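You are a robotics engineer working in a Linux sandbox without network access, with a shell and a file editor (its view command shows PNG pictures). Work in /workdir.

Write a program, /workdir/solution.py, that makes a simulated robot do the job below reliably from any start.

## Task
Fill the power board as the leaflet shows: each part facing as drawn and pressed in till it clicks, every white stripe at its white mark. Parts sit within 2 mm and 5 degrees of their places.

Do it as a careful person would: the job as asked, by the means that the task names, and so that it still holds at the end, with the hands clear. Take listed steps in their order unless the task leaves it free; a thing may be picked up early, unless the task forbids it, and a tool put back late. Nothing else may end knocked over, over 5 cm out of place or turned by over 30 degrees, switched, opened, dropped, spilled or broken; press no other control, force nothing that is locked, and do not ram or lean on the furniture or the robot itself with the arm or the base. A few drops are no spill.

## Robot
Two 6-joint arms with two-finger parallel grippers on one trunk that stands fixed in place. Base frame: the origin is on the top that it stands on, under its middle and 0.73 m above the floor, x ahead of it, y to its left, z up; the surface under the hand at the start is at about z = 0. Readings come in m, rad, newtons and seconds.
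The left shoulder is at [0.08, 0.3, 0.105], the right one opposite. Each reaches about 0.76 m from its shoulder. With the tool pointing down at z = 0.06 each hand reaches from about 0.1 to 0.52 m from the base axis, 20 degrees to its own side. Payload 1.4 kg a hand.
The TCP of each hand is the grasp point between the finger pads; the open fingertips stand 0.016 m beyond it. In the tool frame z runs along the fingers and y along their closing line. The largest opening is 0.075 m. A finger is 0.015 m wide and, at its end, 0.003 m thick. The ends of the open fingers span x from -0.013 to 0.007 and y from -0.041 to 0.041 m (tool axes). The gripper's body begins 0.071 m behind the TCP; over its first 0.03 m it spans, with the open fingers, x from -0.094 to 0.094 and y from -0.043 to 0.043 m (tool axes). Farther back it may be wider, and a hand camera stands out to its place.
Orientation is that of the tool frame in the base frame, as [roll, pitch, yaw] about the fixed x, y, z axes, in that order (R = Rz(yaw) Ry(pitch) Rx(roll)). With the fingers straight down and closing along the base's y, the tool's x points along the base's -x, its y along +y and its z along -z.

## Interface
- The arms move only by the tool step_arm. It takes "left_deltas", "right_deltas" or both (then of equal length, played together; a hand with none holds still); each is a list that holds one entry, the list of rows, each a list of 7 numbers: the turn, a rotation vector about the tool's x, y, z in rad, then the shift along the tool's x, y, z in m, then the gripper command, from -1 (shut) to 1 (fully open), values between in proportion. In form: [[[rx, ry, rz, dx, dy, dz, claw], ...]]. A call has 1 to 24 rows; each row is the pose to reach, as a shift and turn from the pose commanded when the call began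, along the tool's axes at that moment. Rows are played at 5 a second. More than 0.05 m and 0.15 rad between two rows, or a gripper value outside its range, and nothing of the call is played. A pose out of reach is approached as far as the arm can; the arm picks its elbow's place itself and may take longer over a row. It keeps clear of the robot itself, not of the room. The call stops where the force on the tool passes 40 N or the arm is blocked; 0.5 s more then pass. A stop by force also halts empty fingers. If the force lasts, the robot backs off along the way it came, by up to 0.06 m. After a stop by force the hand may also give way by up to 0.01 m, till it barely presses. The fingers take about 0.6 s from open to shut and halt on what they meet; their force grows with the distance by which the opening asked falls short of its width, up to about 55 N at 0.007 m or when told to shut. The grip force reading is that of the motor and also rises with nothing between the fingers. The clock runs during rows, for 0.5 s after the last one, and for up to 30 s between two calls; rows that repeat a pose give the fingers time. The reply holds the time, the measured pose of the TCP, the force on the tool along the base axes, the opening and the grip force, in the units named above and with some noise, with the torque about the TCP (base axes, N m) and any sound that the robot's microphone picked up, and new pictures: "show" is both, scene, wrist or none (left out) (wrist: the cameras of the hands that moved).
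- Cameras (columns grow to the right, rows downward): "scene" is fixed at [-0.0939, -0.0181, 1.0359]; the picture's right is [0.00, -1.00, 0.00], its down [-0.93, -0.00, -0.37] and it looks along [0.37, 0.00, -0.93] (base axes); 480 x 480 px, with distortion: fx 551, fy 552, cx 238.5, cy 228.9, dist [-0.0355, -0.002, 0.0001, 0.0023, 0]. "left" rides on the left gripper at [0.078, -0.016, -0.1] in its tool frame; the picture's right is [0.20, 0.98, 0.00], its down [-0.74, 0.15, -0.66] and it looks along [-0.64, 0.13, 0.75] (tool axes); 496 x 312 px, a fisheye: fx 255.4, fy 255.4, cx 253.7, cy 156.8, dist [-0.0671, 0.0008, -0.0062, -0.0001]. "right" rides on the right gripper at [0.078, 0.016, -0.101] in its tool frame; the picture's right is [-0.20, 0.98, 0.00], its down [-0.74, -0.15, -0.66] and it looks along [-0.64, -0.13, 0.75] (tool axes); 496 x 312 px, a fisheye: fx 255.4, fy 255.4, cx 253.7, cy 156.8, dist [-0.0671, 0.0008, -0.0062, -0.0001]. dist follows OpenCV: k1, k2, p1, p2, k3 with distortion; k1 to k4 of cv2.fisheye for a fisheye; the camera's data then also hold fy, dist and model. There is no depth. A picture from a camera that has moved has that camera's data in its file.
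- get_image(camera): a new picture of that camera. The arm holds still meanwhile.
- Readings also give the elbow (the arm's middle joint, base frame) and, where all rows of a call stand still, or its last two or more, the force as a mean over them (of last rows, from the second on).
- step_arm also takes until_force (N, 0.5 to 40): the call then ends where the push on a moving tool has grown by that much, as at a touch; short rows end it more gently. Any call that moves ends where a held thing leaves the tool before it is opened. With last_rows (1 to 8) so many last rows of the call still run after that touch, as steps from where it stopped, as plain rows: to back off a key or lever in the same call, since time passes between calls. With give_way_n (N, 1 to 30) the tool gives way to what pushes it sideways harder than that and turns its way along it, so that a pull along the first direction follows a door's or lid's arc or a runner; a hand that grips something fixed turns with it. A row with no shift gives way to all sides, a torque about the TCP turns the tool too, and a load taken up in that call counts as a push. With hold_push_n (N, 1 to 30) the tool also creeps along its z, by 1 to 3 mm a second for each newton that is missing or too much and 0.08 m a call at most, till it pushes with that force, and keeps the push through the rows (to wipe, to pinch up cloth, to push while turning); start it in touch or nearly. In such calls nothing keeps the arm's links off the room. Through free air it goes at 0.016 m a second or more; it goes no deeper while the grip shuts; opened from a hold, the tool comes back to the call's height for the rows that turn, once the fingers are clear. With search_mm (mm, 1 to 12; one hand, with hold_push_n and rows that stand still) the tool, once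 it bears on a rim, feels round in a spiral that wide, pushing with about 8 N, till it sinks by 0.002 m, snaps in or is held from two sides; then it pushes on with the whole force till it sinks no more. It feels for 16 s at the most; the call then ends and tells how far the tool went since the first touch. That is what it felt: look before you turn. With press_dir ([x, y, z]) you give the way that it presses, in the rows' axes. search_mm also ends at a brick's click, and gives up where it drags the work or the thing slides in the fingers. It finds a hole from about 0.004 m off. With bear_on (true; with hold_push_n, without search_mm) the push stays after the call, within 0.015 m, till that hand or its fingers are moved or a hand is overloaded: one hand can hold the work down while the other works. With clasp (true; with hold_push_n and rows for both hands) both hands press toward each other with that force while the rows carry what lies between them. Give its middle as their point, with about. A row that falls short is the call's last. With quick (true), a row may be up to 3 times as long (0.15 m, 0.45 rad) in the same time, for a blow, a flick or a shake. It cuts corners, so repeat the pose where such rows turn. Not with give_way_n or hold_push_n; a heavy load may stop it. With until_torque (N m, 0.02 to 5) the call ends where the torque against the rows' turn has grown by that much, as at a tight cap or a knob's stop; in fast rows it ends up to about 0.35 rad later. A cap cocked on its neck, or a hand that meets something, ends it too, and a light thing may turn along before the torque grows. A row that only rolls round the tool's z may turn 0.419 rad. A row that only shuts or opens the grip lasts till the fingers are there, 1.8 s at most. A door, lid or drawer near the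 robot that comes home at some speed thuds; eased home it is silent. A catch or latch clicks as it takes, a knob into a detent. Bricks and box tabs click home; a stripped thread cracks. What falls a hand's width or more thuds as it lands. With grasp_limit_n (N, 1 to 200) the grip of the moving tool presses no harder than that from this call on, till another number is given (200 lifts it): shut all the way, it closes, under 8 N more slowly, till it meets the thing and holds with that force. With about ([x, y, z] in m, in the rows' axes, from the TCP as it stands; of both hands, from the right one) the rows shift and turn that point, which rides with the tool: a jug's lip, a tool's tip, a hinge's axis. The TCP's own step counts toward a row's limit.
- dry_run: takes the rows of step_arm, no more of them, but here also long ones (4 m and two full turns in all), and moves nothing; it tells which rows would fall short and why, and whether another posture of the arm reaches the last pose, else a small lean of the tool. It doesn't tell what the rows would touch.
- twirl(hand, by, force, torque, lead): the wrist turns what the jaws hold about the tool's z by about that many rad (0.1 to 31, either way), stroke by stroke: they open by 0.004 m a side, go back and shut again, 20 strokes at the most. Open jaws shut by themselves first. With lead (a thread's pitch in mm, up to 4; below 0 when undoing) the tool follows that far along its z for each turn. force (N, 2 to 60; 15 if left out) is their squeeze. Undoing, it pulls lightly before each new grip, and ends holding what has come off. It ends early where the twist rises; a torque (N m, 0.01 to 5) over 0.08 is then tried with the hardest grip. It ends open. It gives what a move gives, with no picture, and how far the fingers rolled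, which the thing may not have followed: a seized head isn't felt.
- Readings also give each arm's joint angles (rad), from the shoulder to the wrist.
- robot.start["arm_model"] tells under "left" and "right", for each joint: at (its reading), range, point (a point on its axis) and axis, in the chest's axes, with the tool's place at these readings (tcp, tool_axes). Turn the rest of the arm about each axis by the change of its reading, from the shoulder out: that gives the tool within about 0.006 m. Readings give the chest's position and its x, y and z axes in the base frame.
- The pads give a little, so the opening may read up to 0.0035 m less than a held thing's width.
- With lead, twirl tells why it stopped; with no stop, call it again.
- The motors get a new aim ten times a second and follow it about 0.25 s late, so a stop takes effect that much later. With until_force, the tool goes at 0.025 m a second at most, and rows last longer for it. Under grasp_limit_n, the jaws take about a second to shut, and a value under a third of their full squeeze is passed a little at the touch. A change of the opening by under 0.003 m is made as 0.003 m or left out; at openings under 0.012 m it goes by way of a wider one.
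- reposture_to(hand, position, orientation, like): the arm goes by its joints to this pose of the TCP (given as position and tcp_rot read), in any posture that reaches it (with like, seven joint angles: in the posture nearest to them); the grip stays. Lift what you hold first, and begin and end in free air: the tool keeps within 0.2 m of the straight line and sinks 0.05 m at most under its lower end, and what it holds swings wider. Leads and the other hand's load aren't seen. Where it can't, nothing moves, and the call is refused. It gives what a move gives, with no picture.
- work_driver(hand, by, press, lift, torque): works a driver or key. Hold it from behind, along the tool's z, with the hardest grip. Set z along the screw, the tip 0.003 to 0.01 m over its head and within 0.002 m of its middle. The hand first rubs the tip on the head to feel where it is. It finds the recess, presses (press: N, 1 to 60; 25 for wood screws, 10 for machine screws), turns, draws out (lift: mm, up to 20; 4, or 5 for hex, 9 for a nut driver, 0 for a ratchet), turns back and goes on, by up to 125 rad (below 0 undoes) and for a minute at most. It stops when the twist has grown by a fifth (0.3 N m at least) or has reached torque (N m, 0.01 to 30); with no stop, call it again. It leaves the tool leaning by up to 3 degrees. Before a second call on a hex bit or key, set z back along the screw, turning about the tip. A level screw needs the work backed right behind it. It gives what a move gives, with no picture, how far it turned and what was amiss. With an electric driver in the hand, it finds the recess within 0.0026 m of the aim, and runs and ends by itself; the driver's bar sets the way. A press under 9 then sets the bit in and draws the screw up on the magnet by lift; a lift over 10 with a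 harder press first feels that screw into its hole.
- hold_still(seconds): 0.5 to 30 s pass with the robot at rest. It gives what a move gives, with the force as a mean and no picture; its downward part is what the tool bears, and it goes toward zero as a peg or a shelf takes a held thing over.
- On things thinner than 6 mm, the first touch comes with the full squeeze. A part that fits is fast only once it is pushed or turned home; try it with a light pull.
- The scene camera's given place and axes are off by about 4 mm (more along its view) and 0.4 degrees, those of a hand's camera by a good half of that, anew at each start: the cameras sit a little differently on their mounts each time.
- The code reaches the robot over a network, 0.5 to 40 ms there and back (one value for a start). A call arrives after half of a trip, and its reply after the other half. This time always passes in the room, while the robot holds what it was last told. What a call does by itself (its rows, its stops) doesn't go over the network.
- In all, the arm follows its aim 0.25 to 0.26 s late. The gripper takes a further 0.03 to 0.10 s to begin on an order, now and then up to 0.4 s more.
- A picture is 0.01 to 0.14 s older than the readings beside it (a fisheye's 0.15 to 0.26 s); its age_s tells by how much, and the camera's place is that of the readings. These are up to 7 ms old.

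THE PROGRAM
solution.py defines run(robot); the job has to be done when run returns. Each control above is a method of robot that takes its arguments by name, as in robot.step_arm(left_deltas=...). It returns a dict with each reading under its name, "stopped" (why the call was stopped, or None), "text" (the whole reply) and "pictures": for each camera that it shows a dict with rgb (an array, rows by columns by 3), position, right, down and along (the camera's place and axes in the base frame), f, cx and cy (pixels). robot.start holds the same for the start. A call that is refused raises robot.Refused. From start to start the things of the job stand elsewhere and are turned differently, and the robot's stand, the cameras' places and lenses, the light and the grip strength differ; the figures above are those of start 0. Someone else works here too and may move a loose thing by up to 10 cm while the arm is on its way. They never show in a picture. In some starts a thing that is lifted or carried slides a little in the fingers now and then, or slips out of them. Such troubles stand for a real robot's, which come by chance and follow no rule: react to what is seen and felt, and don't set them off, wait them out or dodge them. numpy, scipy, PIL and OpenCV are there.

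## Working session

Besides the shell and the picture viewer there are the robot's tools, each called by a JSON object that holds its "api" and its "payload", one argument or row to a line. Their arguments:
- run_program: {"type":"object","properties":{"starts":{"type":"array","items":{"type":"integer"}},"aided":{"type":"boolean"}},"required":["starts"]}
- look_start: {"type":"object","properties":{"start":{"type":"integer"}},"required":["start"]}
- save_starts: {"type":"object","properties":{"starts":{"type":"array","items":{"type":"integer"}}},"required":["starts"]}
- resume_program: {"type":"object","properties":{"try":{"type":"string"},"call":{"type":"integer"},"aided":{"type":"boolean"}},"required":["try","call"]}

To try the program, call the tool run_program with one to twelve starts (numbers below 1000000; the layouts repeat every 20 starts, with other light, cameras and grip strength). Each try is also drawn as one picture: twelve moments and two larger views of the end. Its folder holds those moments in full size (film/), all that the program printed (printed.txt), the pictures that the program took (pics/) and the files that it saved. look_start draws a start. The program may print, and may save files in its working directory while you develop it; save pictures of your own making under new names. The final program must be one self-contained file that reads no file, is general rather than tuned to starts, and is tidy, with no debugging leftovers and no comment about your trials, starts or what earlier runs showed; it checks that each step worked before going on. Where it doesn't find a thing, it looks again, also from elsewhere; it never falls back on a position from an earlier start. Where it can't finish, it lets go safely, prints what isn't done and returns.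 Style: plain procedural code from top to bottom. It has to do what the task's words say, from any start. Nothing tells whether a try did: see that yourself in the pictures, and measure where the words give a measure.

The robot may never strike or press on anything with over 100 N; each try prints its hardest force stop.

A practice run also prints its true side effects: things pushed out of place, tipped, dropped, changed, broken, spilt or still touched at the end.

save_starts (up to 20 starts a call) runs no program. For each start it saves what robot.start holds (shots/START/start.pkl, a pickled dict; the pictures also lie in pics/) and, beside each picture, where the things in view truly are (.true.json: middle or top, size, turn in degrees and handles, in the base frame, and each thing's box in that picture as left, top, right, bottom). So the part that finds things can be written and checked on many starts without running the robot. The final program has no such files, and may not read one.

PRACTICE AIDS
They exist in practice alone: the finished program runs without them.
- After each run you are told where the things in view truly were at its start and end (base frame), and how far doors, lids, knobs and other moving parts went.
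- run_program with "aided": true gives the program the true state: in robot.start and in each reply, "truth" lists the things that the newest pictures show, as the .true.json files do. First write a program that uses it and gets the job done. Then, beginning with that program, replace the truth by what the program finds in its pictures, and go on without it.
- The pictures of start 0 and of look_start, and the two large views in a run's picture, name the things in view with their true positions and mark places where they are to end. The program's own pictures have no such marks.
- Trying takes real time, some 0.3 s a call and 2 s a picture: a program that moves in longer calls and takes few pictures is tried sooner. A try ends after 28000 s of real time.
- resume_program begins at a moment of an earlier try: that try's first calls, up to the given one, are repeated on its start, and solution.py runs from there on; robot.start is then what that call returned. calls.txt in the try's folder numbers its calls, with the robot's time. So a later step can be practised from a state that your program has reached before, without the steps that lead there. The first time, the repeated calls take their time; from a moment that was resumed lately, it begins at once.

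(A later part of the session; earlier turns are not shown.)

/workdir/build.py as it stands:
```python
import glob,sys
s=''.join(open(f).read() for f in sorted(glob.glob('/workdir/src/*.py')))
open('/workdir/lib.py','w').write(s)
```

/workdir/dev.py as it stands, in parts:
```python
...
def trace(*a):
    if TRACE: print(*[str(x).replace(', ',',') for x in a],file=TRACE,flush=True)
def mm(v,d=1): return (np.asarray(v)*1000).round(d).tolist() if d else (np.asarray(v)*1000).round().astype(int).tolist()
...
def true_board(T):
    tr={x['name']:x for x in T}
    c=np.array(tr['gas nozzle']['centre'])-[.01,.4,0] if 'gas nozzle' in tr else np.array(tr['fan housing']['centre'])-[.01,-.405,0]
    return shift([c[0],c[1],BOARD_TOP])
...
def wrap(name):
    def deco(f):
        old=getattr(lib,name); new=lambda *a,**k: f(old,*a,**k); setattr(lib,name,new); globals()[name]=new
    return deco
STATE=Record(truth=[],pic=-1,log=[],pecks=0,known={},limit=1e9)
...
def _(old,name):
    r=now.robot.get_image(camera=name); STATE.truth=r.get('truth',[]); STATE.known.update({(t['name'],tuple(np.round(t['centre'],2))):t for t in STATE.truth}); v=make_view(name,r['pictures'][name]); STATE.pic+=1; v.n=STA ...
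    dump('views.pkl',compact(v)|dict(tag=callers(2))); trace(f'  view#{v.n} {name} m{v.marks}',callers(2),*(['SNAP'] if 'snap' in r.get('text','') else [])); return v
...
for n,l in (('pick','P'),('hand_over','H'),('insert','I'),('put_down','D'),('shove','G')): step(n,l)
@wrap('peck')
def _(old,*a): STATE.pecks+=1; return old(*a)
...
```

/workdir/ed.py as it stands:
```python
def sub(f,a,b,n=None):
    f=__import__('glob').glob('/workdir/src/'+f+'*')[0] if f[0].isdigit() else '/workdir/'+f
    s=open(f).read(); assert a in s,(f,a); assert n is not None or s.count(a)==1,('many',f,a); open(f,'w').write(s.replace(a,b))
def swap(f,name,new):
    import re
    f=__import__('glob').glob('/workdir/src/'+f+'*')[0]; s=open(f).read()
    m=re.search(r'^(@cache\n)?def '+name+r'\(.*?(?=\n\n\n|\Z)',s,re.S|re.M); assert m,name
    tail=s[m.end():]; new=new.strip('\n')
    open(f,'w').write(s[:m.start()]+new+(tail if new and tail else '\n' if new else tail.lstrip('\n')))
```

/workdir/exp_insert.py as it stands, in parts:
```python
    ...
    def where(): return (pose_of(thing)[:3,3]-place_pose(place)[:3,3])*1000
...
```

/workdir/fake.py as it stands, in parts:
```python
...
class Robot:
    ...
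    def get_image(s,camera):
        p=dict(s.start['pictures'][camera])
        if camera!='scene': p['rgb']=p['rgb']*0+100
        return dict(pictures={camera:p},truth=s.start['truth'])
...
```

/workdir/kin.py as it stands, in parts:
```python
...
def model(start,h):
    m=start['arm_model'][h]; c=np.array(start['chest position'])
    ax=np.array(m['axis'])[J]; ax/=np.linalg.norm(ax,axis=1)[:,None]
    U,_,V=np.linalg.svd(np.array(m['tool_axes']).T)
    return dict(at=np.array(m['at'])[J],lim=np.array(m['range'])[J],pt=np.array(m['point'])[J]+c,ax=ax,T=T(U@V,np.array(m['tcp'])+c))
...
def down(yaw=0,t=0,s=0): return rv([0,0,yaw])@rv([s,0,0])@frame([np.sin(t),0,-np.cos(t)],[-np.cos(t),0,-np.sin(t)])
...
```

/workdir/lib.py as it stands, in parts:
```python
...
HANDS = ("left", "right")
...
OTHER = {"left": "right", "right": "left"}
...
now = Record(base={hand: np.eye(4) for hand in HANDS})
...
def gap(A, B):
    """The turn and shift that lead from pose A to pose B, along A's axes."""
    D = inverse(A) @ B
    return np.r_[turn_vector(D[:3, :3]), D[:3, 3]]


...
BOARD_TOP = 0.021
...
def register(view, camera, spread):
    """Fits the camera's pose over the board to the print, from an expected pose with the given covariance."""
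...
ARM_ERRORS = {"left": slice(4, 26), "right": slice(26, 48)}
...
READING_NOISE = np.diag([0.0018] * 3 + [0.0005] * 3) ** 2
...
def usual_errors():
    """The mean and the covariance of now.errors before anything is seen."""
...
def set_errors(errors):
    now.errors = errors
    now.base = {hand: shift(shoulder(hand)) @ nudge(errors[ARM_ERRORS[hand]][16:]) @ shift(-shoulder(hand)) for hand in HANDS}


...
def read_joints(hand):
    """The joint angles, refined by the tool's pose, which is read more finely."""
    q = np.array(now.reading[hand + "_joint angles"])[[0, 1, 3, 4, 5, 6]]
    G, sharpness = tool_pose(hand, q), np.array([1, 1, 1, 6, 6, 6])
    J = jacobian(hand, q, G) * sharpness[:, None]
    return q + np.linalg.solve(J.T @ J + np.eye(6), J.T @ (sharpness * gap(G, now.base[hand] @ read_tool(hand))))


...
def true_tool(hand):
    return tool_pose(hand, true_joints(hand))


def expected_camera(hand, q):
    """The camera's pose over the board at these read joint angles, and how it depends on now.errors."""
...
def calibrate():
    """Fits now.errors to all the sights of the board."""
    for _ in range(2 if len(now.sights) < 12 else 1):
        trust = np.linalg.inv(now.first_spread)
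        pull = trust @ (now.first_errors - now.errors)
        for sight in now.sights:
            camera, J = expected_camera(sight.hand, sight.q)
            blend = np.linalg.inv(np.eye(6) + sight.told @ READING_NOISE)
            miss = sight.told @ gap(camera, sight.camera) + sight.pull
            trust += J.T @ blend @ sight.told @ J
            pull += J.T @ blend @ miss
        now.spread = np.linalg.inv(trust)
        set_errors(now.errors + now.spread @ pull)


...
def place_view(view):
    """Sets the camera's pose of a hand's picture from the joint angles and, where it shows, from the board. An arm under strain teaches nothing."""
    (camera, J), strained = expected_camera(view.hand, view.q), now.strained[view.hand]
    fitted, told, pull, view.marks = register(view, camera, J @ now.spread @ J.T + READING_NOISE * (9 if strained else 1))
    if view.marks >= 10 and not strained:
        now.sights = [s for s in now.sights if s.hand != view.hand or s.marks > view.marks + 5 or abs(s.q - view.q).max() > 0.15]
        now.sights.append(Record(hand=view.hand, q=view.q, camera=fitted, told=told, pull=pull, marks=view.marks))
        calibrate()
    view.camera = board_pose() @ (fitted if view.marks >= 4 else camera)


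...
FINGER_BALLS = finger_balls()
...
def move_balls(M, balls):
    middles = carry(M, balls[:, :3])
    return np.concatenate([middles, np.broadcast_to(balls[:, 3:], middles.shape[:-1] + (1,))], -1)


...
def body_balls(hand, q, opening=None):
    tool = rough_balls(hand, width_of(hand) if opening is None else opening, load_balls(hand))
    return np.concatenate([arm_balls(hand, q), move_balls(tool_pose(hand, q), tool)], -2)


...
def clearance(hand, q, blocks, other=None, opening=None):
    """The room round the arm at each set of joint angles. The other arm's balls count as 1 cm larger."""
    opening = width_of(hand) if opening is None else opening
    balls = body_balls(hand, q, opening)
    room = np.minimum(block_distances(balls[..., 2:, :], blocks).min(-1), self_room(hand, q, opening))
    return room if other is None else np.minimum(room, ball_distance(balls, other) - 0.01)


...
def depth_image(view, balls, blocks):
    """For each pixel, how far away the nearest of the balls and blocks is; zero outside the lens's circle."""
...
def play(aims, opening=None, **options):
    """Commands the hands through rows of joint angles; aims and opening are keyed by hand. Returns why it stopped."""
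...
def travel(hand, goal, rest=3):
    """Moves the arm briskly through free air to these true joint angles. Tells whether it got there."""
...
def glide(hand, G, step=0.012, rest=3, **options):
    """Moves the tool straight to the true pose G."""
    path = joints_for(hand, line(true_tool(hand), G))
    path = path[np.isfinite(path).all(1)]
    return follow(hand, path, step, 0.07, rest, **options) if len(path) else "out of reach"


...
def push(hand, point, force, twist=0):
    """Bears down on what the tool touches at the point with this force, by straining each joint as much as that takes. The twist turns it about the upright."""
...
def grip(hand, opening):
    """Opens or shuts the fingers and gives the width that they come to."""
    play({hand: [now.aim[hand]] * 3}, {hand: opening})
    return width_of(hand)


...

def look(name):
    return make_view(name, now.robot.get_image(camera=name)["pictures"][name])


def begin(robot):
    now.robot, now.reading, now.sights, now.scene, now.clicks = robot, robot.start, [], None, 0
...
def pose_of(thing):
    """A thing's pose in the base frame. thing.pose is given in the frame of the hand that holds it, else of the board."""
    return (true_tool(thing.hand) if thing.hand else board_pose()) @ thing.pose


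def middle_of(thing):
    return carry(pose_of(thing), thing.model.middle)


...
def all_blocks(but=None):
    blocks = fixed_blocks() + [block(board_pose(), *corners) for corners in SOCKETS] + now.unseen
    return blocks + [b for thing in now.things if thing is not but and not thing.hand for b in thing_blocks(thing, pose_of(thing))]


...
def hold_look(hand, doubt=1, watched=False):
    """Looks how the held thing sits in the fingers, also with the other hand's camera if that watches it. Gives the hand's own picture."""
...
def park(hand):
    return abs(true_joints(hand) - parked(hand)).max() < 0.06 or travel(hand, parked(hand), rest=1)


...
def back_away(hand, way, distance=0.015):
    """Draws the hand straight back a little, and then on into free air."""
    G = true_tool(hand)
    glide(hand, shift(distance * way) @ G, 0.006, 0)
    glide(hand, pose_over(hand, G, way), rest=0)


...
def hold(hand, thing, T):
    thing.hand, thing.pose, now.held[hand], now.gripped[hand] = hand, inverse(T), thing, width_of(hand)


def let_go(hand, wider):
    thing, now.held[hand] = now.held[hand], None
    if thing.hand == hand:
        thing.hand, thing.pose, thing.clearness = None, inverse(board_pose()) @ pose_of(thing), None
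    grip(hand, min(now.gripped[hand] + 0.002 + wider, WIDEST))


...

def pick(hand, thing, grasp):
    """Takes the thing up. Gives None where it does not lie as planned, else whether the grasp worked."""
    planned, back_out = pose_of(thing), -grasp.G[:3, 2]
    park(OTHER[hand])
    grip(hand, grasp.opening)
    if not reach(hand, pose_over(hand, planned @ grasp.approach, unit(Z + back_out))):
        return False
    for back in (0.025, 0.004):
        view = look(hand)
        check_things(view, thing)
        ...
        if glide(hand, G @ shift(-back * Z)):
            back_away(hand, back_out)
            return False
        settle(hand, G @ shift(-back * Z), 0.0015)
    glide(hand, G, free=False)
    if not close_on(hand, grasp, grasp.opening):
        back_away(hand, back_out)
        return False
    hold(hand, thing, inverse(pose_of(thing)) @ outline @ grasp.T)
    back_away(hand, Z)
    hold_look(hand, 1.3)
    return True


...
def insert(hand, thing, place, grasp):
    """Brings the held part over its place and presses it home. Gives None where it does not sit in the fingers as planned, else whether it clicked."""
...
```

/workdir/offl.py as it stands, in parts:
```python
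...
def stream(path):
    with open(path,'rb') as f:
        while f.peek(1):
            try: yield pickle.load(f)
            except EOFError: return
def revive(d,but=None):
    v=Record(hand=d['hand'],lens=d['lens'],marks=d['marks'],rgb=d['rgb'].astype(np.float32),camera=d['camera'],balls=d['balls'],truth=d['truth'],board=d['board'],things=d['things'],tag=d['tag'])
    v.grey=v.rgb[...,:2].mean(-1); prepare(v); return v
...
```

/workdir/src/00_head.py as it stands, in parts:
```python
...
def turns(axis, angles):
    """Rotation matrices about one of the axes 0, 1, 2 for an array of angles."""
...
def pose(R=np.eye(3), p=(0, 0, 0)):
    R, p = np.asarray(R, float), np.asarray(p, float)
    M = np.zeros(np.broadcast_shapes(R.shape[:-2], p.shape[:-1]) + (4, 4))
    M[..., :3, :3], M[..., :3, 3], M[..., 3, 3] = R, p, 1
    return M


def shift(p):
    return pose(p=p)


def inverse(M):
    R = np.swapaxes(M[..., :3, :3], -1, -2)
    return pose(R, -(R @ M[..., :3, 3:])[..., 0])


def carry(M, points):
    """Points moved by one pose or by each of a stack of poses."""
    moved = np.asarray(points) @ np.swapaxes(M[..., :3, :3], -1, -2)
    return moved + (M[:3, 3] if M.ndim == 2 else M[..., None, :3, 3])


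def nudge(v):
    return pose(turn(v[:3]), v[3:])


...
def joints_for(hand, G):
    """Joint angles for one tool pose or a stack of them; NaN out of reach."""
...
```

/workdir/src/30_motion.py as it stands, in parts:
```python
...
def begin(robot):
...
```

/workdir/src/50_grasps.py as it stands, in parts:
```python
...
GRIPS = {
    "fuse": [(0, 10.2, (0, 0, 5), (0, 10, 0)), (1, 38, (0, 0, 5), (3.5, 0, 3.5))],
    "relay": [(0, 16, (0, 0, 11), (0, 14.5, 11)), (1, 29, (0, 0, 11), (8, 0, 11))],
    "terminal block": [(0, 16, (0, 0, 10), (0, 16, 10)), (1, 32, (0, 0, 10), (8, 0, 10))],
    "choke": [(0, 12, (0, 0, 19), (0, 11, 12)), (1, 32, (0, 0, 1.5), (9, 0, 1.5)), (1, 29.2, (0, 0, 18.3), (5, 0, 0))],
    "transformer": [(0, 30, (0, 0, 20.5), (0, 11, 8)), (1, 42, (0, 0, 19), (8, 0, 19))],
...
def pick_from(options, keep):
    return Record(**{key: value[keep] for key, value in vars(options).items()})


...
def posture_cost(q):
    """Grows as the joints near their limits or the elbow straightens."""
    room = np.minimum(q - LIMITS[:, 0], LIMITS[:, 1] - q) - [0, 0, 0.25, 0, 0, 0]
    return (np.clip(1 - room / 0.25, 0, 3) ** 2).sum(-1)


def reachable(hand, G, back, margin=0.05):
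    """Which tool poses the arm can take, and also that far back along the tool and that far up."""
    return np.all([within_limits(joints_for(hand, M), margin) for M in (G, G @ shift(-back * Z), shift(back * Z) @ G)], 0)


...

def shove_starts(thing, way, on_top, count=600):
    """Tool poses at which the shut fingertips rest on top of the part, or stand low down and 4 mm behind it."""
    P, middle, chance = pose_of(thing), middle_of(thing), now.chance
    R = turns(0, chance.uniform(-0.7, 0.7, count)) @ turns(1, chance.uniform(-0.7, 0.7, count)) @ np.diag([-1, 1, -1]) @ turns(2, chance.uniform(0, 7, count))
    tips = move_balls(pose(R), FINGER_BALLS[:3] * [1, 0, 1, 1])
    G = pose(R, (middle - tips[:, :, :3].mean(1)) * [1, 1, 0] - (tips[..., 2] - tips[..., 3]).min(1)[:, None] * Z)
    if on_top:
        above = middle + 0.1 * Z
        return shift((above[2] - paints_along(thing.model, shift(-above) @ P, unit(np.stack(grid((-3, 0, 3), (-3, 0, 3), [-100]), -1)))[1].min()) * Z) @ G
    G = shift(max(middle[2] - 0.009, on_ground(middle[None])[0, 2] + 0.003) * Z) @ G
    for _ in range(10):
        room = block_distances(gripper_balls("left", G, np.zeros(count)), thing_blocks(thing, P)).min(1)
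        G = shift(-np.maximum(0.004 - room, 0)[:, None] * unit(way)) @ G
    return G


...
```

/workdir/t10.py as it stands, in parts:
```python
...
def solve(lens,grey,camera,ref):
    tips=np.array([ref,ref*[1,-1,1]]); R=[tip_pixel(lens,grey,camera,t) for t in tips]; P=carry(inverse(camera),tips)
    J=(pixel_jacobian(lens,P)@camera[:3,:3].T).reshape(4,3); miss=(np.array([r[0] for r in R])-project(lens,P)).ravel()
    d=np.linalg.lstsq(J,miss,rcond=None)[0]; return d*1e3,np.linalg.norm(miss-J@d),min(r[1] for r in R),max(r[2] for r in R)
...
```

```bash
cd /workdir && cat > /tmp/e.py <<'E'
from ed import *
sub('20','''            miss = sight.told @ gap(camera, sight.camera) + sight.pull
            trust += J.T @ blend @ sight.told @ J
''','''            miss = sight.told @ gap(camera, sight.camera) + sight.pull
            surprise = miss @ np.linalg.solve(sight.told + sight.told @ (READING_NOISE + J @ now.spread @ J.T) @ sight.told, miss)
            blend /= 1 + (surprise / 25) ** 2
            trust += J.T @ blend @ sight.told @ J
''')
sub('20','''    """Fits now.errors to all the sights of the board."""
    for _ in range(2 if len(now.sights) < 12 else 1):''','''    """Fits now.errors to all the sights of the board. Those that go against the rest count for less."""
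    for _ in range(3 if len(now.sights) < 12 else 1):''')
sub('20','''    fitted, told, pull, view.marks = register(view, camera, J @ now.spread @ J.T + READING_NOISE * (9 if strained else 1))
''','''    novice = sum(sight.hand == view.hand for sight in now.sights) < 5
    for spread in (now.spread, now.first_spread)[:1 + novice]:
        fitted, told, pull, view.marks = register(view, camera, J @ spread @ J.T + READING_NOISE * (9 if strained else 1))
        if view.marks >= 18:
            break
''')
sub('30','''def look(name):
''','''def look(name):
    """A new picture. Pictures are older than the readings, so an arm that still trails far behind its aim first gets time to come to rest."""
    if name in HANDS and not now.strained[name] and abs(now.aim[name] - read_joints(name)).max() > 0.04:
        play({name: [now.aim[name]] * 3})
''')
sub('50','''def shove_starts(thing, way, on_top, count=600):
    """Tool poses at which the shut fingertips rest on top of the part, or stand low down and 4 mm behind it."""
    P, middle, chance = pose_of(thing), middle_of(thing), now.chance
    R = turns(0, chance.uniform(-0.7, 0.7, count)) @ turns(1, chance.uniform(-0.7, 0.7, count)) @ np.diag([-1, 1, -1]) @ turns(2, chance.uniform(0, 7, count))
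    tips = move_balls(pose(R), FINGER_BALLS[:3] * [1, 0, 1, 1])
    G = pose(R, (middle - tips[:, :, :3].mean(1)) * [1, 1, 0] - (tips[..., 2] - tips[..., 3]).min(1)[:, None] * Z)
''','''def on_tiptoe(spots):
    """Tool poses, leant and turned by chance, at which the shut fingertips rest on the spots."""
    roll, pitch, spin = now.chance.uniform([-0.7, -0.7, 0], [0.7, 0.7, 2 * np.pi], (len(spots), 3)).T
    R = turns(0, roll) @ turns(1, pitch) @ np.diag([-1, 1, -1]) @ turns(2, spin)
    tips = move_balls(pose(R), FINGER_BALLS[:3] * [1, 0, 1, 1])
    return pose(R, spots - tips[:, :, :3].mean(1) * [1, 1, 0] - (tips[..., 2] - tips[..., 3]).min(1)[:, None] * Z)


def shove_starts(thing, way, on_top, count=600):
    """Tool poses at which the shut fingertips rest on top of the part, or stand low down and 4 mm behind it."""
    P, middle = pose_of(thing), middle_of(thing)
    G = on_tiptoe(np.tile(middle * [1, 1, 0], (count, 1)))
''')
open('src/50_grasps.py','a').write('''

def pad_under(thing):
    """The pad in which the pins of an upright part stick; None where there is none."""
    P, pads = pose_of(thing), [pad for pad in now.things if pad.kind not in GRIPS]
    pads = [pad for pad in pads if (abs(carry(inverse(pose_of(pad)), P[:3, 3])) < pad.model.high + [0.01, 0.01, 0.004]).all()]
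    return pads[0] if pads and P[2, 2] > 0.9 and thing.kind != "fuse" else None


def best_pinning(hand, pad):
    """A tool pose at which the shut fingertips hold the pad down while the other hand draws a part out of it; None where there is none."""
    holder, P, half = OTHER[hand], pose_of(pad), pad.model.high[:2]
    spots, pulled = now.chance.uniform(0.015 - half, half - 0.015, (20000, 2)), carry(inverse(P), middle_of(now.held[holder]))[:2]
    lever = np.maximum((half + pulled) / (half + spots), (half - pulled) / (half - spots)).max(1)
    G = on_tiptoe(carry(P, np.insert(spots, 2, pad.model.high[2], 1)))
    options = pick_from(Record(G=G, cost=3 * lever + (np.arccos(-G[:, 2, 2]) / 0.5) ** 2), np.flatnonzero(reachable(hand, G, 0.035) & (lever < 3))[:1000])
    if len(options.G) == 0:
        return None
    lifted = joints_for(holder, shift(np.array([0, 0.02, 0.04])[:, None] * Z) @ true_tool(holder))
    taken = np.concatenate([body_balls(holder, q) for q in lifted if np.isfinite(q).all()])
    for height in (0, 0.035):
        q = joints_for(hand, shift(height * Z) @ options.G)
        room = clearance(hand, q, all_blocks(but=pad), taken, 0)
        options.cost = np.where(room > 0.002, options.cost + posture_cost(q) / 2 + 3 * np.clip(1 - room / 0.01, 0, 1), np.inf)
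    return options.G[options.cost.argmin()] if np.isfinite(options.cost.min()) else None
''')
sub('60','''def pick(hand, thing, grasp):
''','''def pull_out(hand, pad):
    """Draws the held part's pins out of a pad while the other hand holds that down. Where they don't come out, it lets the part go. Tells whether they have."""
    other, start, free = OTHER[hand], true_tool(hand), False
    grip(other, 0)
    G = best_pinning(other, pad)
    if G is not None and travel(other, joints_for(other, shift(0.035 * Z) @ G)):
        glide(other, G, 0.008, free=False)
        push(other, carry(G, 0.016 * Z), 18)
        glide(hand, shift(0.04 * Z) @ start, 0.005, free=False)
        free = true_tool(hand)[2, 3] - start[2, 3] > 0.022
        if not free:
            glide(hand, start, 0.005, free=False)
        push(other, carry(G, 0.016 * Z), 0)
        glide(other, shift(0.035 * Z) @ G, rest=0)
        park(other)
    if not free:
        let_go(hand, 0.012)
    return free


def pick(hand, thing, grasp):
''')
sub('60','''    hold(hand, thing, inverse(pose_of(thing)) @ outline @ grasp.T)
    back_away(hand, Z)
    hold_look(hand, 1.3)
    return True
''','''    pad = pad_under(thing)
    hold(hand, thing, inverse(pose_of(thing)) @ outline @ grasp.T)
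    free = pad is None or pull_out(hand, pad)
    back_away(hand, Z)
    if free:
        hold_look(hand, 1.3)
    return free
''')
sub('dev.py',"r=now.robot.get_image(camera=name); STATE","""
    if name in HANDS and not now.strained[name] and abs(now.aim[name]-read_joints(name)).max()>0.04: lib.play({name:[now.aim[name]]*3}); STATE.waits=getattr(STATE,'waits',0)+1
    r=now.robot.get_image(camera=name); STATE""".lstrip(' ').lstrip('\n').lstrip(' '))
sub('dev.py',"@wrap('peck')","""@wrap('pull_out')
def _(old,hand,pad): trace('PULL'); r=old(hand,pad); STATE.log.append('pull'+'!'*(not r)); return r
@wrap('peck')""")
E
PYTHONPATH=. python /tmp/e.py && python build.py && python -c "import dev" && cat offl.py | head -40
python - <<'E'
import re,glob,numpy as np
# lag at pictures
L=[]
for f in glob.glob('/workdir/runs/022_start*/trace.txt'):
    last={}
    for l in open(f):
        for h,e in re.findall(r' ([lr]) p\[[^\]]*\] e\[([^\]]*)\]',l): last[h]=(np.array(e.split(','),float),l.split()[1])
        m=re.match(r'  view#\d+ ([lr])',l)
        if m and m[1] in last and 'peck' not in last[m[1]][1] and 'push' not in last[m[1]][1]: L.append(last[m[1]][0])
L=np.abs(np.array(L)); print(len(L),np.percentile(L,[50,90,95,99,100],axis=0).round(),(L.max(1)>40).mean())
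E
```

```text
# offline helpers: rebuild logged views
from dev import *
def stream(path):
    with open(path,'rb') as f:
        while f.peek(1):
            try: yield pickle.load(f)
            except EOFError: return
def revive(d,but=None):
    v=Record(hand=d['hand'],lens=d['lens'],marks=d['marks'],rgb=d['rgb'].astype(np.float32),camera=d['camera'],balls=d['balls'],truth=d['truth'],board=d['board'],things=d['things'],tag=d['tag'])
    v.grey=v.rgb[...,:2].mean(-1); prepare(v); return v
def occlude(v,P,model):
    c=carry(P,model.middle)
    blocks=[b for k,Q,h,p in v.things if np.linalg.norm(carry(Q,model_of(k).middle)-c)>.012 for b in thing_blocks(Record(kind=k),Q)]
    v.depth=depth_image(v,v.balls,blocks)
def true_flip(v,kind,P):
    """index of the flip of P that agrees with the truth, or None"""
    m=model_of(kind); c=carry(P,m.middle); T=[t for t in v.truth if KIND.get(t['name'])==kind]
    if not T: return None
    t=min(T,key=lambda t:np.linalg.norm(t['centre']-c))
    if np.linalg.norm(t['centre']-c)>.015: return None
    Q=P@flips_of(kind)
    yaw=np.degrees(np.arctan2(-Q[:,1,1],-Q[:,0,1])); tilt=np.degrees(np.arccos(Q[:,2,2].clip(-1,1)))
    e=abs((yaw-t['yaw']+180)%360-180)*np.hypot(Q[:,0,1],Q[:,1,1])+abs(tilt-t['tilt'])*2
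    if t['centre'][2]<.024 and abs(t['tilt']-90)<3: e=e+30*(Q[:,2,0]<0)
    o=np.argsort(e)
    return o[0] if e[o[0]]<25 and e[o[1]]-e[o[0]]>20 else None
def survey(run):
    """views of a logged survey, and the true things"""
    V=[]
    for vd in stream(f"runs/{run.replace('_','_start')}/views.pkl"):
        if not any(w in vd['tag'] for w in('find_board','learn_arm','run','sweep','search')): break
        V.append(vd)
    set_errors(V[-1]['errors']); now.things=[]; now.chance=np.random.default_rng(0); now.unseen=[]; now.lost=[]
    T={}
    for vd in V:
        for t in vd['truth']: T[t['name'],tuple(np.round(t['centre'],2))]=t
    B=true_board(list(T.values())); truth=[]
    for t in T.values():
        if t['name'] in KIND and all(np.linalg.norm(np.subtract(t['centre'],o['centre']))>.01 for o in truth): truth.append(t)
    truth=[Record(kind=KIND[t['name']],t=t,P=board_pose()@inverse(B)@true_pose(t),c=carry(board_pose()@inverse(B),np.array(t['centre']))) for t in truth]
1963 [[ 5. 15. 14. 11. 13. 10.]
 [ 9. 24. 23. 19. 19. 15.]
 [10. 29. 26. 24. 22. 16.]
 [13. 36. 39. 35. 28. 21.]
 [33. 70. 65. 78. 64. 60.]] 0.018339276617422313
```

```bash
cd /workdir && sed -i 's/read_joints(name)).max() > 0.04:/read_joints(name)).max() > 0.035:/' src/30_motion.py && sed -i 's/read_joints(name)).max()>0.04:/read_joints(name)).max()>0.035:/' dev.py && python build.py && cat > /tmp/cal3.py <<'E'
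from offl import *
import sys,itertools,fake
for run in sys.argv[1:]:
  V=list(itertools.islice(stream(f"runs/{run.replace('_','_start')}/views.pkl"),45))
  begin(fake.Robot(0))
  for h in HANDS:
    v=next(v for v in V if v['hand']==h); set_errors(v['errors']); now.mount[h]=inverse(v['tool'])@v['camera']@inverse(nudge(v['errors'][ARM_ERRORS[h]][6:12]))
    # given mount is not logged: take it from the saved start picture
  import json
  now.first_errors,now.first_spread=usual_errors(); now.first_errors[:4]=V[1]['errors'][:4]*[1,1,0,1]+[0,0,BOARD_TOP,0]; set_errors(now.first_errors); now.spread=now.first_spread
  out=[]
  for i,d in enumerate(V):
    if d['hand']=='scene': continue
    v=revive(d); v.q=d['q']; v.free=np.float32(depth_image(v,v.balls,[])>5); place_view(v); out.append(f"{i}{d['hand'][0]}:{d['marks']}>{v.marks}")
  print(run,*[o for o in out if not o.endswith(':0>0')])
  S=[]
  for s in now.sights:
    camera,J=expected_camera(s.hand,s.q); miss=s.told@gap(camera,s.camera)+s.pull
    S.append(f"{s.hand[0]}{miss@np.linalg.solve(s.told+s.told@(READING_NOISE+J@now.spread@J.T)@s.told,miss):.0f}")
  print(' surprise',*S); print(' B',mm(now.errors[:4]),mm(true_board(V[0]['truth'])[:3,3]),mm(now.errors[ARM_ERRORS['right']],0))
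E
PYTHONPATH=.:$PYTHONPATH python /tmp/cal3.py 022_75 022_62 022_17
```

```text
022_75 1l:57>57 2l:58>58 3l:69>69 4l:55>55 5l:60>60 6r:60>60 7r:73>77 8r:1>60 9r:19>59 10r:0>70 11r:44>1 12r:0>1 16r:1>2 17l:54>54 18l:44>45 19r:1>0 20r:0>1 21l:18>18 24r:1>14 25l:57>56 27l:1>1 29r:66>69 33l:56>55 35l:13>14 36l:53>53 37r:1>26 38l:22>22 39r:0>1 40r:0>23 41r:1>22 42r:3>56 44l:62>62
 surprise l1 l2 l1 l4 l2 r352 r3 r5 r2 r1 l1 l1 l2 r4 l1 r1 l1 l2 l0 r9 l4 r1 r3 r3 l1
 B [348.2, 102.5, 21.0, 5.8] [350.0, 100.0, 21.0] [4, 12, 3, 46, -1, -45, -6, 0, 2, -3, 2, -7, 1, 1, 5, 7, -3, -20, 0, 11, 3, -1]
022_62 1l:70>70 2l:65>65 3l:68>68 4l:67>66 5l:72>72 6r:71>72 7r:73>73 8r:60>60 9r:61>61 10r:60>60 12l:53>53 14r:46>46 15l:57>57 16r:17>17 17r:19>19 22r:37>37 23l:29>30 24l:46>47 25l:53>56 28r:30>30 29r:20>20 30r:31>31 31r:52>53 32r:51>52 33l:56>60 34r:50>51 35l:57>60 36r:56>56 37l:74>74 38l:66>67 39l:43>43 40l:39>41 42r:72>72
 surprise l2 l1 l3 l2 l2 r1 r2 r1 r1 r2 l6 r1 l2 r3 r1 r1 l7 l5 l3 r2 r2 l7 r1 l1 l1 l3 l5 r1
 B [300.9, 48.9, 21.0, -1.4] [300.0, 50.0, 21.0] [0, 14, -2, -3, 8, 11, -5, 1, 0, 1, 1, -6, 1, 0, 9, 6, -4, -21, 0, -1, -1, -1]
022_17 1l:58>57 2l:51>51 3l:50>50 4l:48>48 5l:48>49 6r:61>62 7r:56>58 8r:54>55 9r:46>46 10r:43>43 12r:6>6 13r:33>33 14l:39>40 16r:45>43 18r:4>4 19l:27>27 20l:48>48 21r:16>16 24r:4>4 26r:58>58 27r:14>14 28r:17>18 29r:10>10 30r:22>22 31r:52>52 32r:42>43 33l:44>43 34r:42>43 35l:43>44 36r:42>42 37l:46>46 38r:46>45 39r:5>5 40r:2>2 41r:3>3 42r:43>45 43r:42>43 44l:38>39
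 surprise l1 l2 l1 l1 l1 r3 r1 r1 r0 r3 r1 l1 r3 l1 l1 r0 r1 r3 r2 r3 l1 r4 r1 l2
 B [349.9, -98.8, 21.0, 0.5] [350.0, -100.0, 21.0] [-3, 5, 6, -41, -9, 23, -5, -1, 1, -2, 0, -1, 1, 0, 6, 6, -4, -15, 0, -9, -1, 0]
```

```bash
cd /workdir && cat runs/022_start11/printed.txt; awk '/^FILL 9/{f=1} /^FILL 10/{f=0} f' runs/022_start11/trace.txt | grep -e 'fit#' -e '=>' -e landed -e way -e '^[A-Z]' | cut -c1-170 | head -70
```

```text
True S12+14 113.9
0 fus E0.9 E1.0 Pr top 12N Ir2 91s 
1 fus Pr Dr? E0.9 Pl top 12N Il1 87s 
2 rel E1.1 E1.1(1/15) Pr Hr 17N Il1 86s 
3 rel Pl? Pl Hl! Hl! Hl! Dl? E1.0 Pr Hr 17N Il1 198s 
4 ter E1.1(1/21) Pl? Pr Hr Hl blk 17N Ir2 134s 
5 cho E1.0 Pr Hr Il!1 17N Il1 112s 
6 tra E1.2 Pr Hr 17N Il1 83s 
7 con E1.0(1/12) Pl Hl 12N Ir1 83s 
8 rec E0.8 Pl Hl 17N Ir1 80s 
9 cap E1.2(6/0) E1.2 E1.2(3/7) Pr? Pl Hl Dr? E0.5(12/90) Pr? E0.8 Pr Hr Il? Il? Hl? Il? Il? Dl? E0.8 Pl Il? Il? Hl? Il? Hl? Dl? E1.1 Pl 418s FAILED
10 cap E0.8 Pl Il? 17N Il1 69s 
11 cap Pl Hl? Hl 22N Ir1 87s 
VERDICT 9cap:d45z0a0t0
t1659 cpu301 mem670
FILL 9 capacitor
EXAMINE capacitor 1067.9 [195,340,17]
=> E1.2(6/0) [197,335,17] [ 0.  -1.2 -1.2 -1.2]
  fit#139 examine
EXAMINE capacitor 1077.5 [445,423,17]
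=> E1.2 [442,423,17] [ 0.  -1.6 -1.6 -1.8]
  fit#140 examine
EXAMINE capacitor 1087.0 [449,232,22]
=> E1.2(3/7) [449,231,20] [ 0.  -5.2 -7.  -7. ]
  fit#141 examine
 way left 621 10.8 twice w35 hold5.4 take w35 hold4.7
 way right 12 8.2 over w35 hold4.8 take w35 hold5.7
 way left 277 11.8 twice w35 hold5.0 take w35 hold4.2
 way right 0 None
 way left 162 10.3 twice w35 hold5.0 take w35 hold5.1
 way right 0 None
PICK right capacitor 1099.6
  fit#142 capac s0.92 t[-179.9,0.4,0.7] d[-2.4,4.5,-0.5] [-1.79,-5.15] true[0,0,1]y116t90
=> Pr?
 way left 605 10.6 twice w35 hold5.0 take w35 hold4.2
 way right 8 None
 way left 277 11.1 twice w35 hold5.0 take w35 hold4.2
 way right 0 None
 way left 162 11.3 twice w35 hold5.0 take w35 hold4.7
 way right 0 None
PICK left capacitor 1112.3
  fit#143 capac s1.41 t[-1.2,-0.3,-0.1] d[1.7,-1.8,-0.5] [-1.95,-7.0] true[-2,2,2]y116t90
  fit#144 capac s1.29 t[0.0,0.0,-0.1] d[0.1,0.6,0.8] [-2.33,-7.0] true[-2,2,1]y116t90
  fit#145 capac s0.98 t[0.4,-0.5,1.0] d[-0.8,0.8,1.5] [-2.23,-7.0] true[-1,1,-1]y43t90
=> Pl
 way left 1 10.2 twice w34 hold5.0 take w35 hold6.0
HAND_OVER left capacitor 1136.4
  fit#146 capac s0.99 t[-0.2,-0.2,0.0] d[-0.3,-0.2,0.4] [-1.87,-7.0] true[0,-1,-1]y126t88
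  fit#147 capac s0.83 t[1.4,-0.8,0.3] d[0.2,1.7,-0.5] [-5.82,-6.75] true[0,-2,0]y126t88
  fit#148 capac s0.80 t[0.9,1.2,0.1] d[-0.5,1.3,-0.6] [-4.84,-0.91] true[0,-1,-1]y127t88
  fit#149 capac s0.61 t[118.8,131.8,6.0] d[3.7,2.2,-0.1] [-2.02,-4.2] true[-4,-4,-1]y121t90
=> Hl
 way right 1 None
PUT_DOWN right  1166.9
=> Dr?
EXAMINE capacitor 1181.1 [158,4,29]
=> E0.5(12/90) [155,-3,17] [ 0.  -0.2 -0.3 -0.4]
  fit#150 examine
 way left 573 10.6 twice w35 hold5.0 take w35 hold5.7
 way right 309 5.2 over w35 hold5.0 take w35 hold5.7
 way left 277 10.8 twice w35 hold5.0 take w35 hold4.7
 way right 0 None
 way left 162 10.8 twice w35 hold5.0 take w35 hold4.1
 way right 0 None
PICK right capacitor 1193.1
  fit#151 capac s0.69 t[-2.6,1.8,-0.1] d[13.1,4.2,0.5] [-0.05,-1.35] true[-9,-2,11]y27t180
=> Pr?
EXAMINE capacitor 1205.1 [155,-3,17]
=> E0.8 [160,0,28] [ 0.  -0.5 -4.3 -4.4]
  fit#152 examine
 way left 5274 None
 way right 5316 7.6 over w35 hold5.7 take w35 hold8.2
 way left 277 10.9 twice w35 hold5.0 take w35 hold5.1
 way right 0 None
 way left 162 10.5 twice w35 hold5.0 take w35 hold4.2
 way right 0 None
PICK right capacitor 1213.2
  fit#153 capac s1.19 t[0.4,-0.7,1.8] d[0.2,-0.9,-0.1] [-2.32,-7.0] true[-1,0,0]y27t180
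  fit#154 capac s1.05 t[-0.2,0.0,8.3] d[-0.2,0.6,-0.3] [-2.88,-7.0] true[0,-1,0]y27t180
  fit#155 capac s1.00 t[0.7,2.1,0.1] d[-1.3,1.3,-1.5] [-1.82,-6.63] true[1,-2,1]y27t179
=> Pr
 way right 1 7.4 over w34 hold5.0 take w35 hold5.7
HAND_OVER right capacitor 1244.4
  fit#156 capac s0.64 t[-1.6,-2.2,-1.8] d[0.9,0.2,0.2] [-1.8,-7.0] true[-2,-3,-1]y148t84
  fit#157 capac s1.13 t[-1.0,-2.3,0.2] d[-2.8,-3.0,-0.9] [-7.0,-7.0] true[1,-1,0]y148t84
```

```bash
cd /workdir && awk '/^FILL 9/{f=1} /^FILL 10/{f=0} f' runs/022_start11/trace.txt | grep -e 'fit#' -e '=>' -e landed -e way -e '^[A-Z]' -e watch | cut -c1-130 | sed -n '71,175p'; python fv.py 022_11 146-149 156-167
```

```text
  fit#158 capac s1.11 t[-0.6,-0.7,0.2] d[-1.8,-3.6,-0.2] [-7.0,-7.0] true[0,0,-1]y148t84
  fit#159 capac s0.85 t[-0.1,-0.6,0.0] d[-0.3,0.7,0.8] [-1.14,-7.0] true[1,0,-1]y140t84
=> Hr
 way left 1 0.0 direct w34 hold5.0
INSERT left capacitor 1272.8
  fit#160 capac s0.86 t[0.0,0.3,-149.0] d[0.3,0.5,-0.5] [-0.01,-7.0] true[1,-1,0]y-90t1
=> Il?
 way left 1 0.1 direct w34 hold5.0
INSERT left capacitor 1279.1
  fit#161 capac s0.70 t[1.0,0.4,68.4] d[-0.3,0.2,0.1] [-0.22,-7.0] true[0,1,0]y59t1
=> Il?
 way left 1 12.3 twice w34 hold5.0 take w35 hold5.8
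HAND_OVER left capacitor 1285.3
  fit#162 capac s0.59 t[0.9,-0.0,4.1] d[0.9,0.7,-0.4] [-0.06,-7.0] true[-1,0,-1]y-9t94
  fit#163 capac s1.03 t[-0.9,1.5,78.7] d[-0.5,0.6,-0.8] [-3.24,-7.0] true[-1,-1,0]y-9t94
=> Hl?
 way left 1 0.0 direct w34 hold5.0
INSERT left capacitor 1302.0
  fit#164 capac s0.78 t[0.6,-0.5,-141.0] d[0.5,0.4,-0.6] [-0.39,-7.0] true[0,-1,-1]y-93t0
=> Il?
 way left 1 0.1 direct w34 hold5.0
INSERT left capacitor 1307.6
  fit#165 capac s0.93 t[0.5,0.7,-0.2] d[-0.5,0.2,-0.1] [-1.02,-7.0] true[1,0,-1]y48t1
 watch True [-162,-130,148] angle 87.7 cpu1.3
  fit#166 capac s0.83 t[0.6,-0.6,138.1] d[0.4,0.7,0.7] [-2.72,-7.0] true[-1,0,-2]y48t0
=> Il?
PUT_DOWN left  1327.7
=> Dl?
EXAMINE capacitor 1340.4 [151,-5,29]
=> E0.8 [137,-13,23] [ 0. -7. -7. -7.]
  fit#167 examine
 way left 4581 0.0 direct w35 hold8.2
 way right 4939 None
 way left 277 10.5 twice w35 hold5.0 take w35 hold5.1
 way right 0 None
 way left 162 11.1 twice w35 hold5.0 take w35 hold4.4
 way right 0 None
PICK left capacitor 1350.8
  fit#168 capac s0.76 t[-0.1,0.3,1.0] d[-1.3,-1.4,0.2] [-7.0,-7.0] true[1,1,0]y30t0
  fit#169 capac s0.93 t[0.4,-0.9,-0.9] d[-0.1,-0.3,-0.1] [-6.55,-7.0] true[1,1,0]y30t0
  fit#170 capac s0.91 t[-2.2,0.1,-161.8] d[-0.3,0.4,4.2] [-0.33,-7.0] true[0,0,-1]y31t2
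=> Pl
 way left 1 9.6 direct w34 hold5.0
INSERT left capacitor 1385.3
  fit#171 capac s0.83 t[-1.9,0.3,164.1] d[-0.0,0.5,0.2] [-0.75,-7.0] true[-1,0,-1]y73t0
=> Il?
 way left 1 3.5 direct w34 hold5.0
INSERT left capacitor 1390.9
  fit#172 capac s0.63 t[-0.8,0.5,-153.3] d[0.2,0.3,-0.3] [-1.89,-7.0] true[1,-1,-1]y-91t0
=> Il?
 way left 1 12.0 twice w34 hold5.0 take w35 hold6.0
HAND_OVER left capacitor 1397.4
  fit#173 capac s0.72 t[-0.8,-0.1,68.3] d[-0.6,0.6,-0.2] [-0.13,-7.0] true[0,-1,-1]y-171t89
  fit#174 capac s0.93 t[-0.5,-1.1,80.2] d[1.1,1.0,-0.1] [-0.45,-7.0] true[-2,-2,-1]y-171t89
=> Hl?
 way left 1 3.9 direct w34 hold5.0
INSERT left capacitor 1413.0
  fit#175 capac s0.67 t[-0.3,0.7,-91.5] d[0.4,-0.2,0.2] [-0.58,-7.0] true[0,0,-2]y-86t1
=> Il?
 way left 1 12.7 twice w34 hold5.0 take w35 hold8.2
HAND_OVER left capacitor 1417.3
  fit#176 capac s0.75 t[-0.5,-1.4,-65.8] d[-0.5,-0.6,-0.0] [-2.09,-7.0] true[0,0,-1]y-6t88
  fit#177 capac s0.72 t[1.5,-2.0,-50.9] d[0.6,1.5,0.6] [-0.3,-7.0] true[-1,-2,-2]y-6t88
=> Hl?
PUT_DOWN left  1435.3
=> Dl?
EXAMINE capacitor 1448.3 [160,0,29]
=> E1.1 [148,-8,23] [ 0.  -0.9 -2.4 -2.2]
  fit#178 examine
 way left 4879 0.0 direct w35 hold5.7
 way right 5121 None
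 way left 277 10.8 twice w35 hold5.0 take w35 hold4.2
 way right 0 None
 way left 162 10.7 twice w35 hold5.0 take w35 hold4.7
 way right 0 None
PICK left capacitor 1454.4
  fit#179 capac s0.79 t[0.1,0.3,-6.0] d[-0.9,0.0,0.2] [-5.95,-7.0] true[0,1,0]y32t0
  fit#180 capac s0.91 t[0.0,0.1,-0.1] d[0.1,-0.3,0.2] [-7.0,-7.0] true[0,1,0]y32t0
  fit#181 capac s1.18 t[0.3,1.0,-1.3] d[-0.1,-0.2,3.5] [-2.41,-7.0] true[0,1,-1]y32t2
=> Pl
PUT_DOWN left  1485.8
=> Dl?
```

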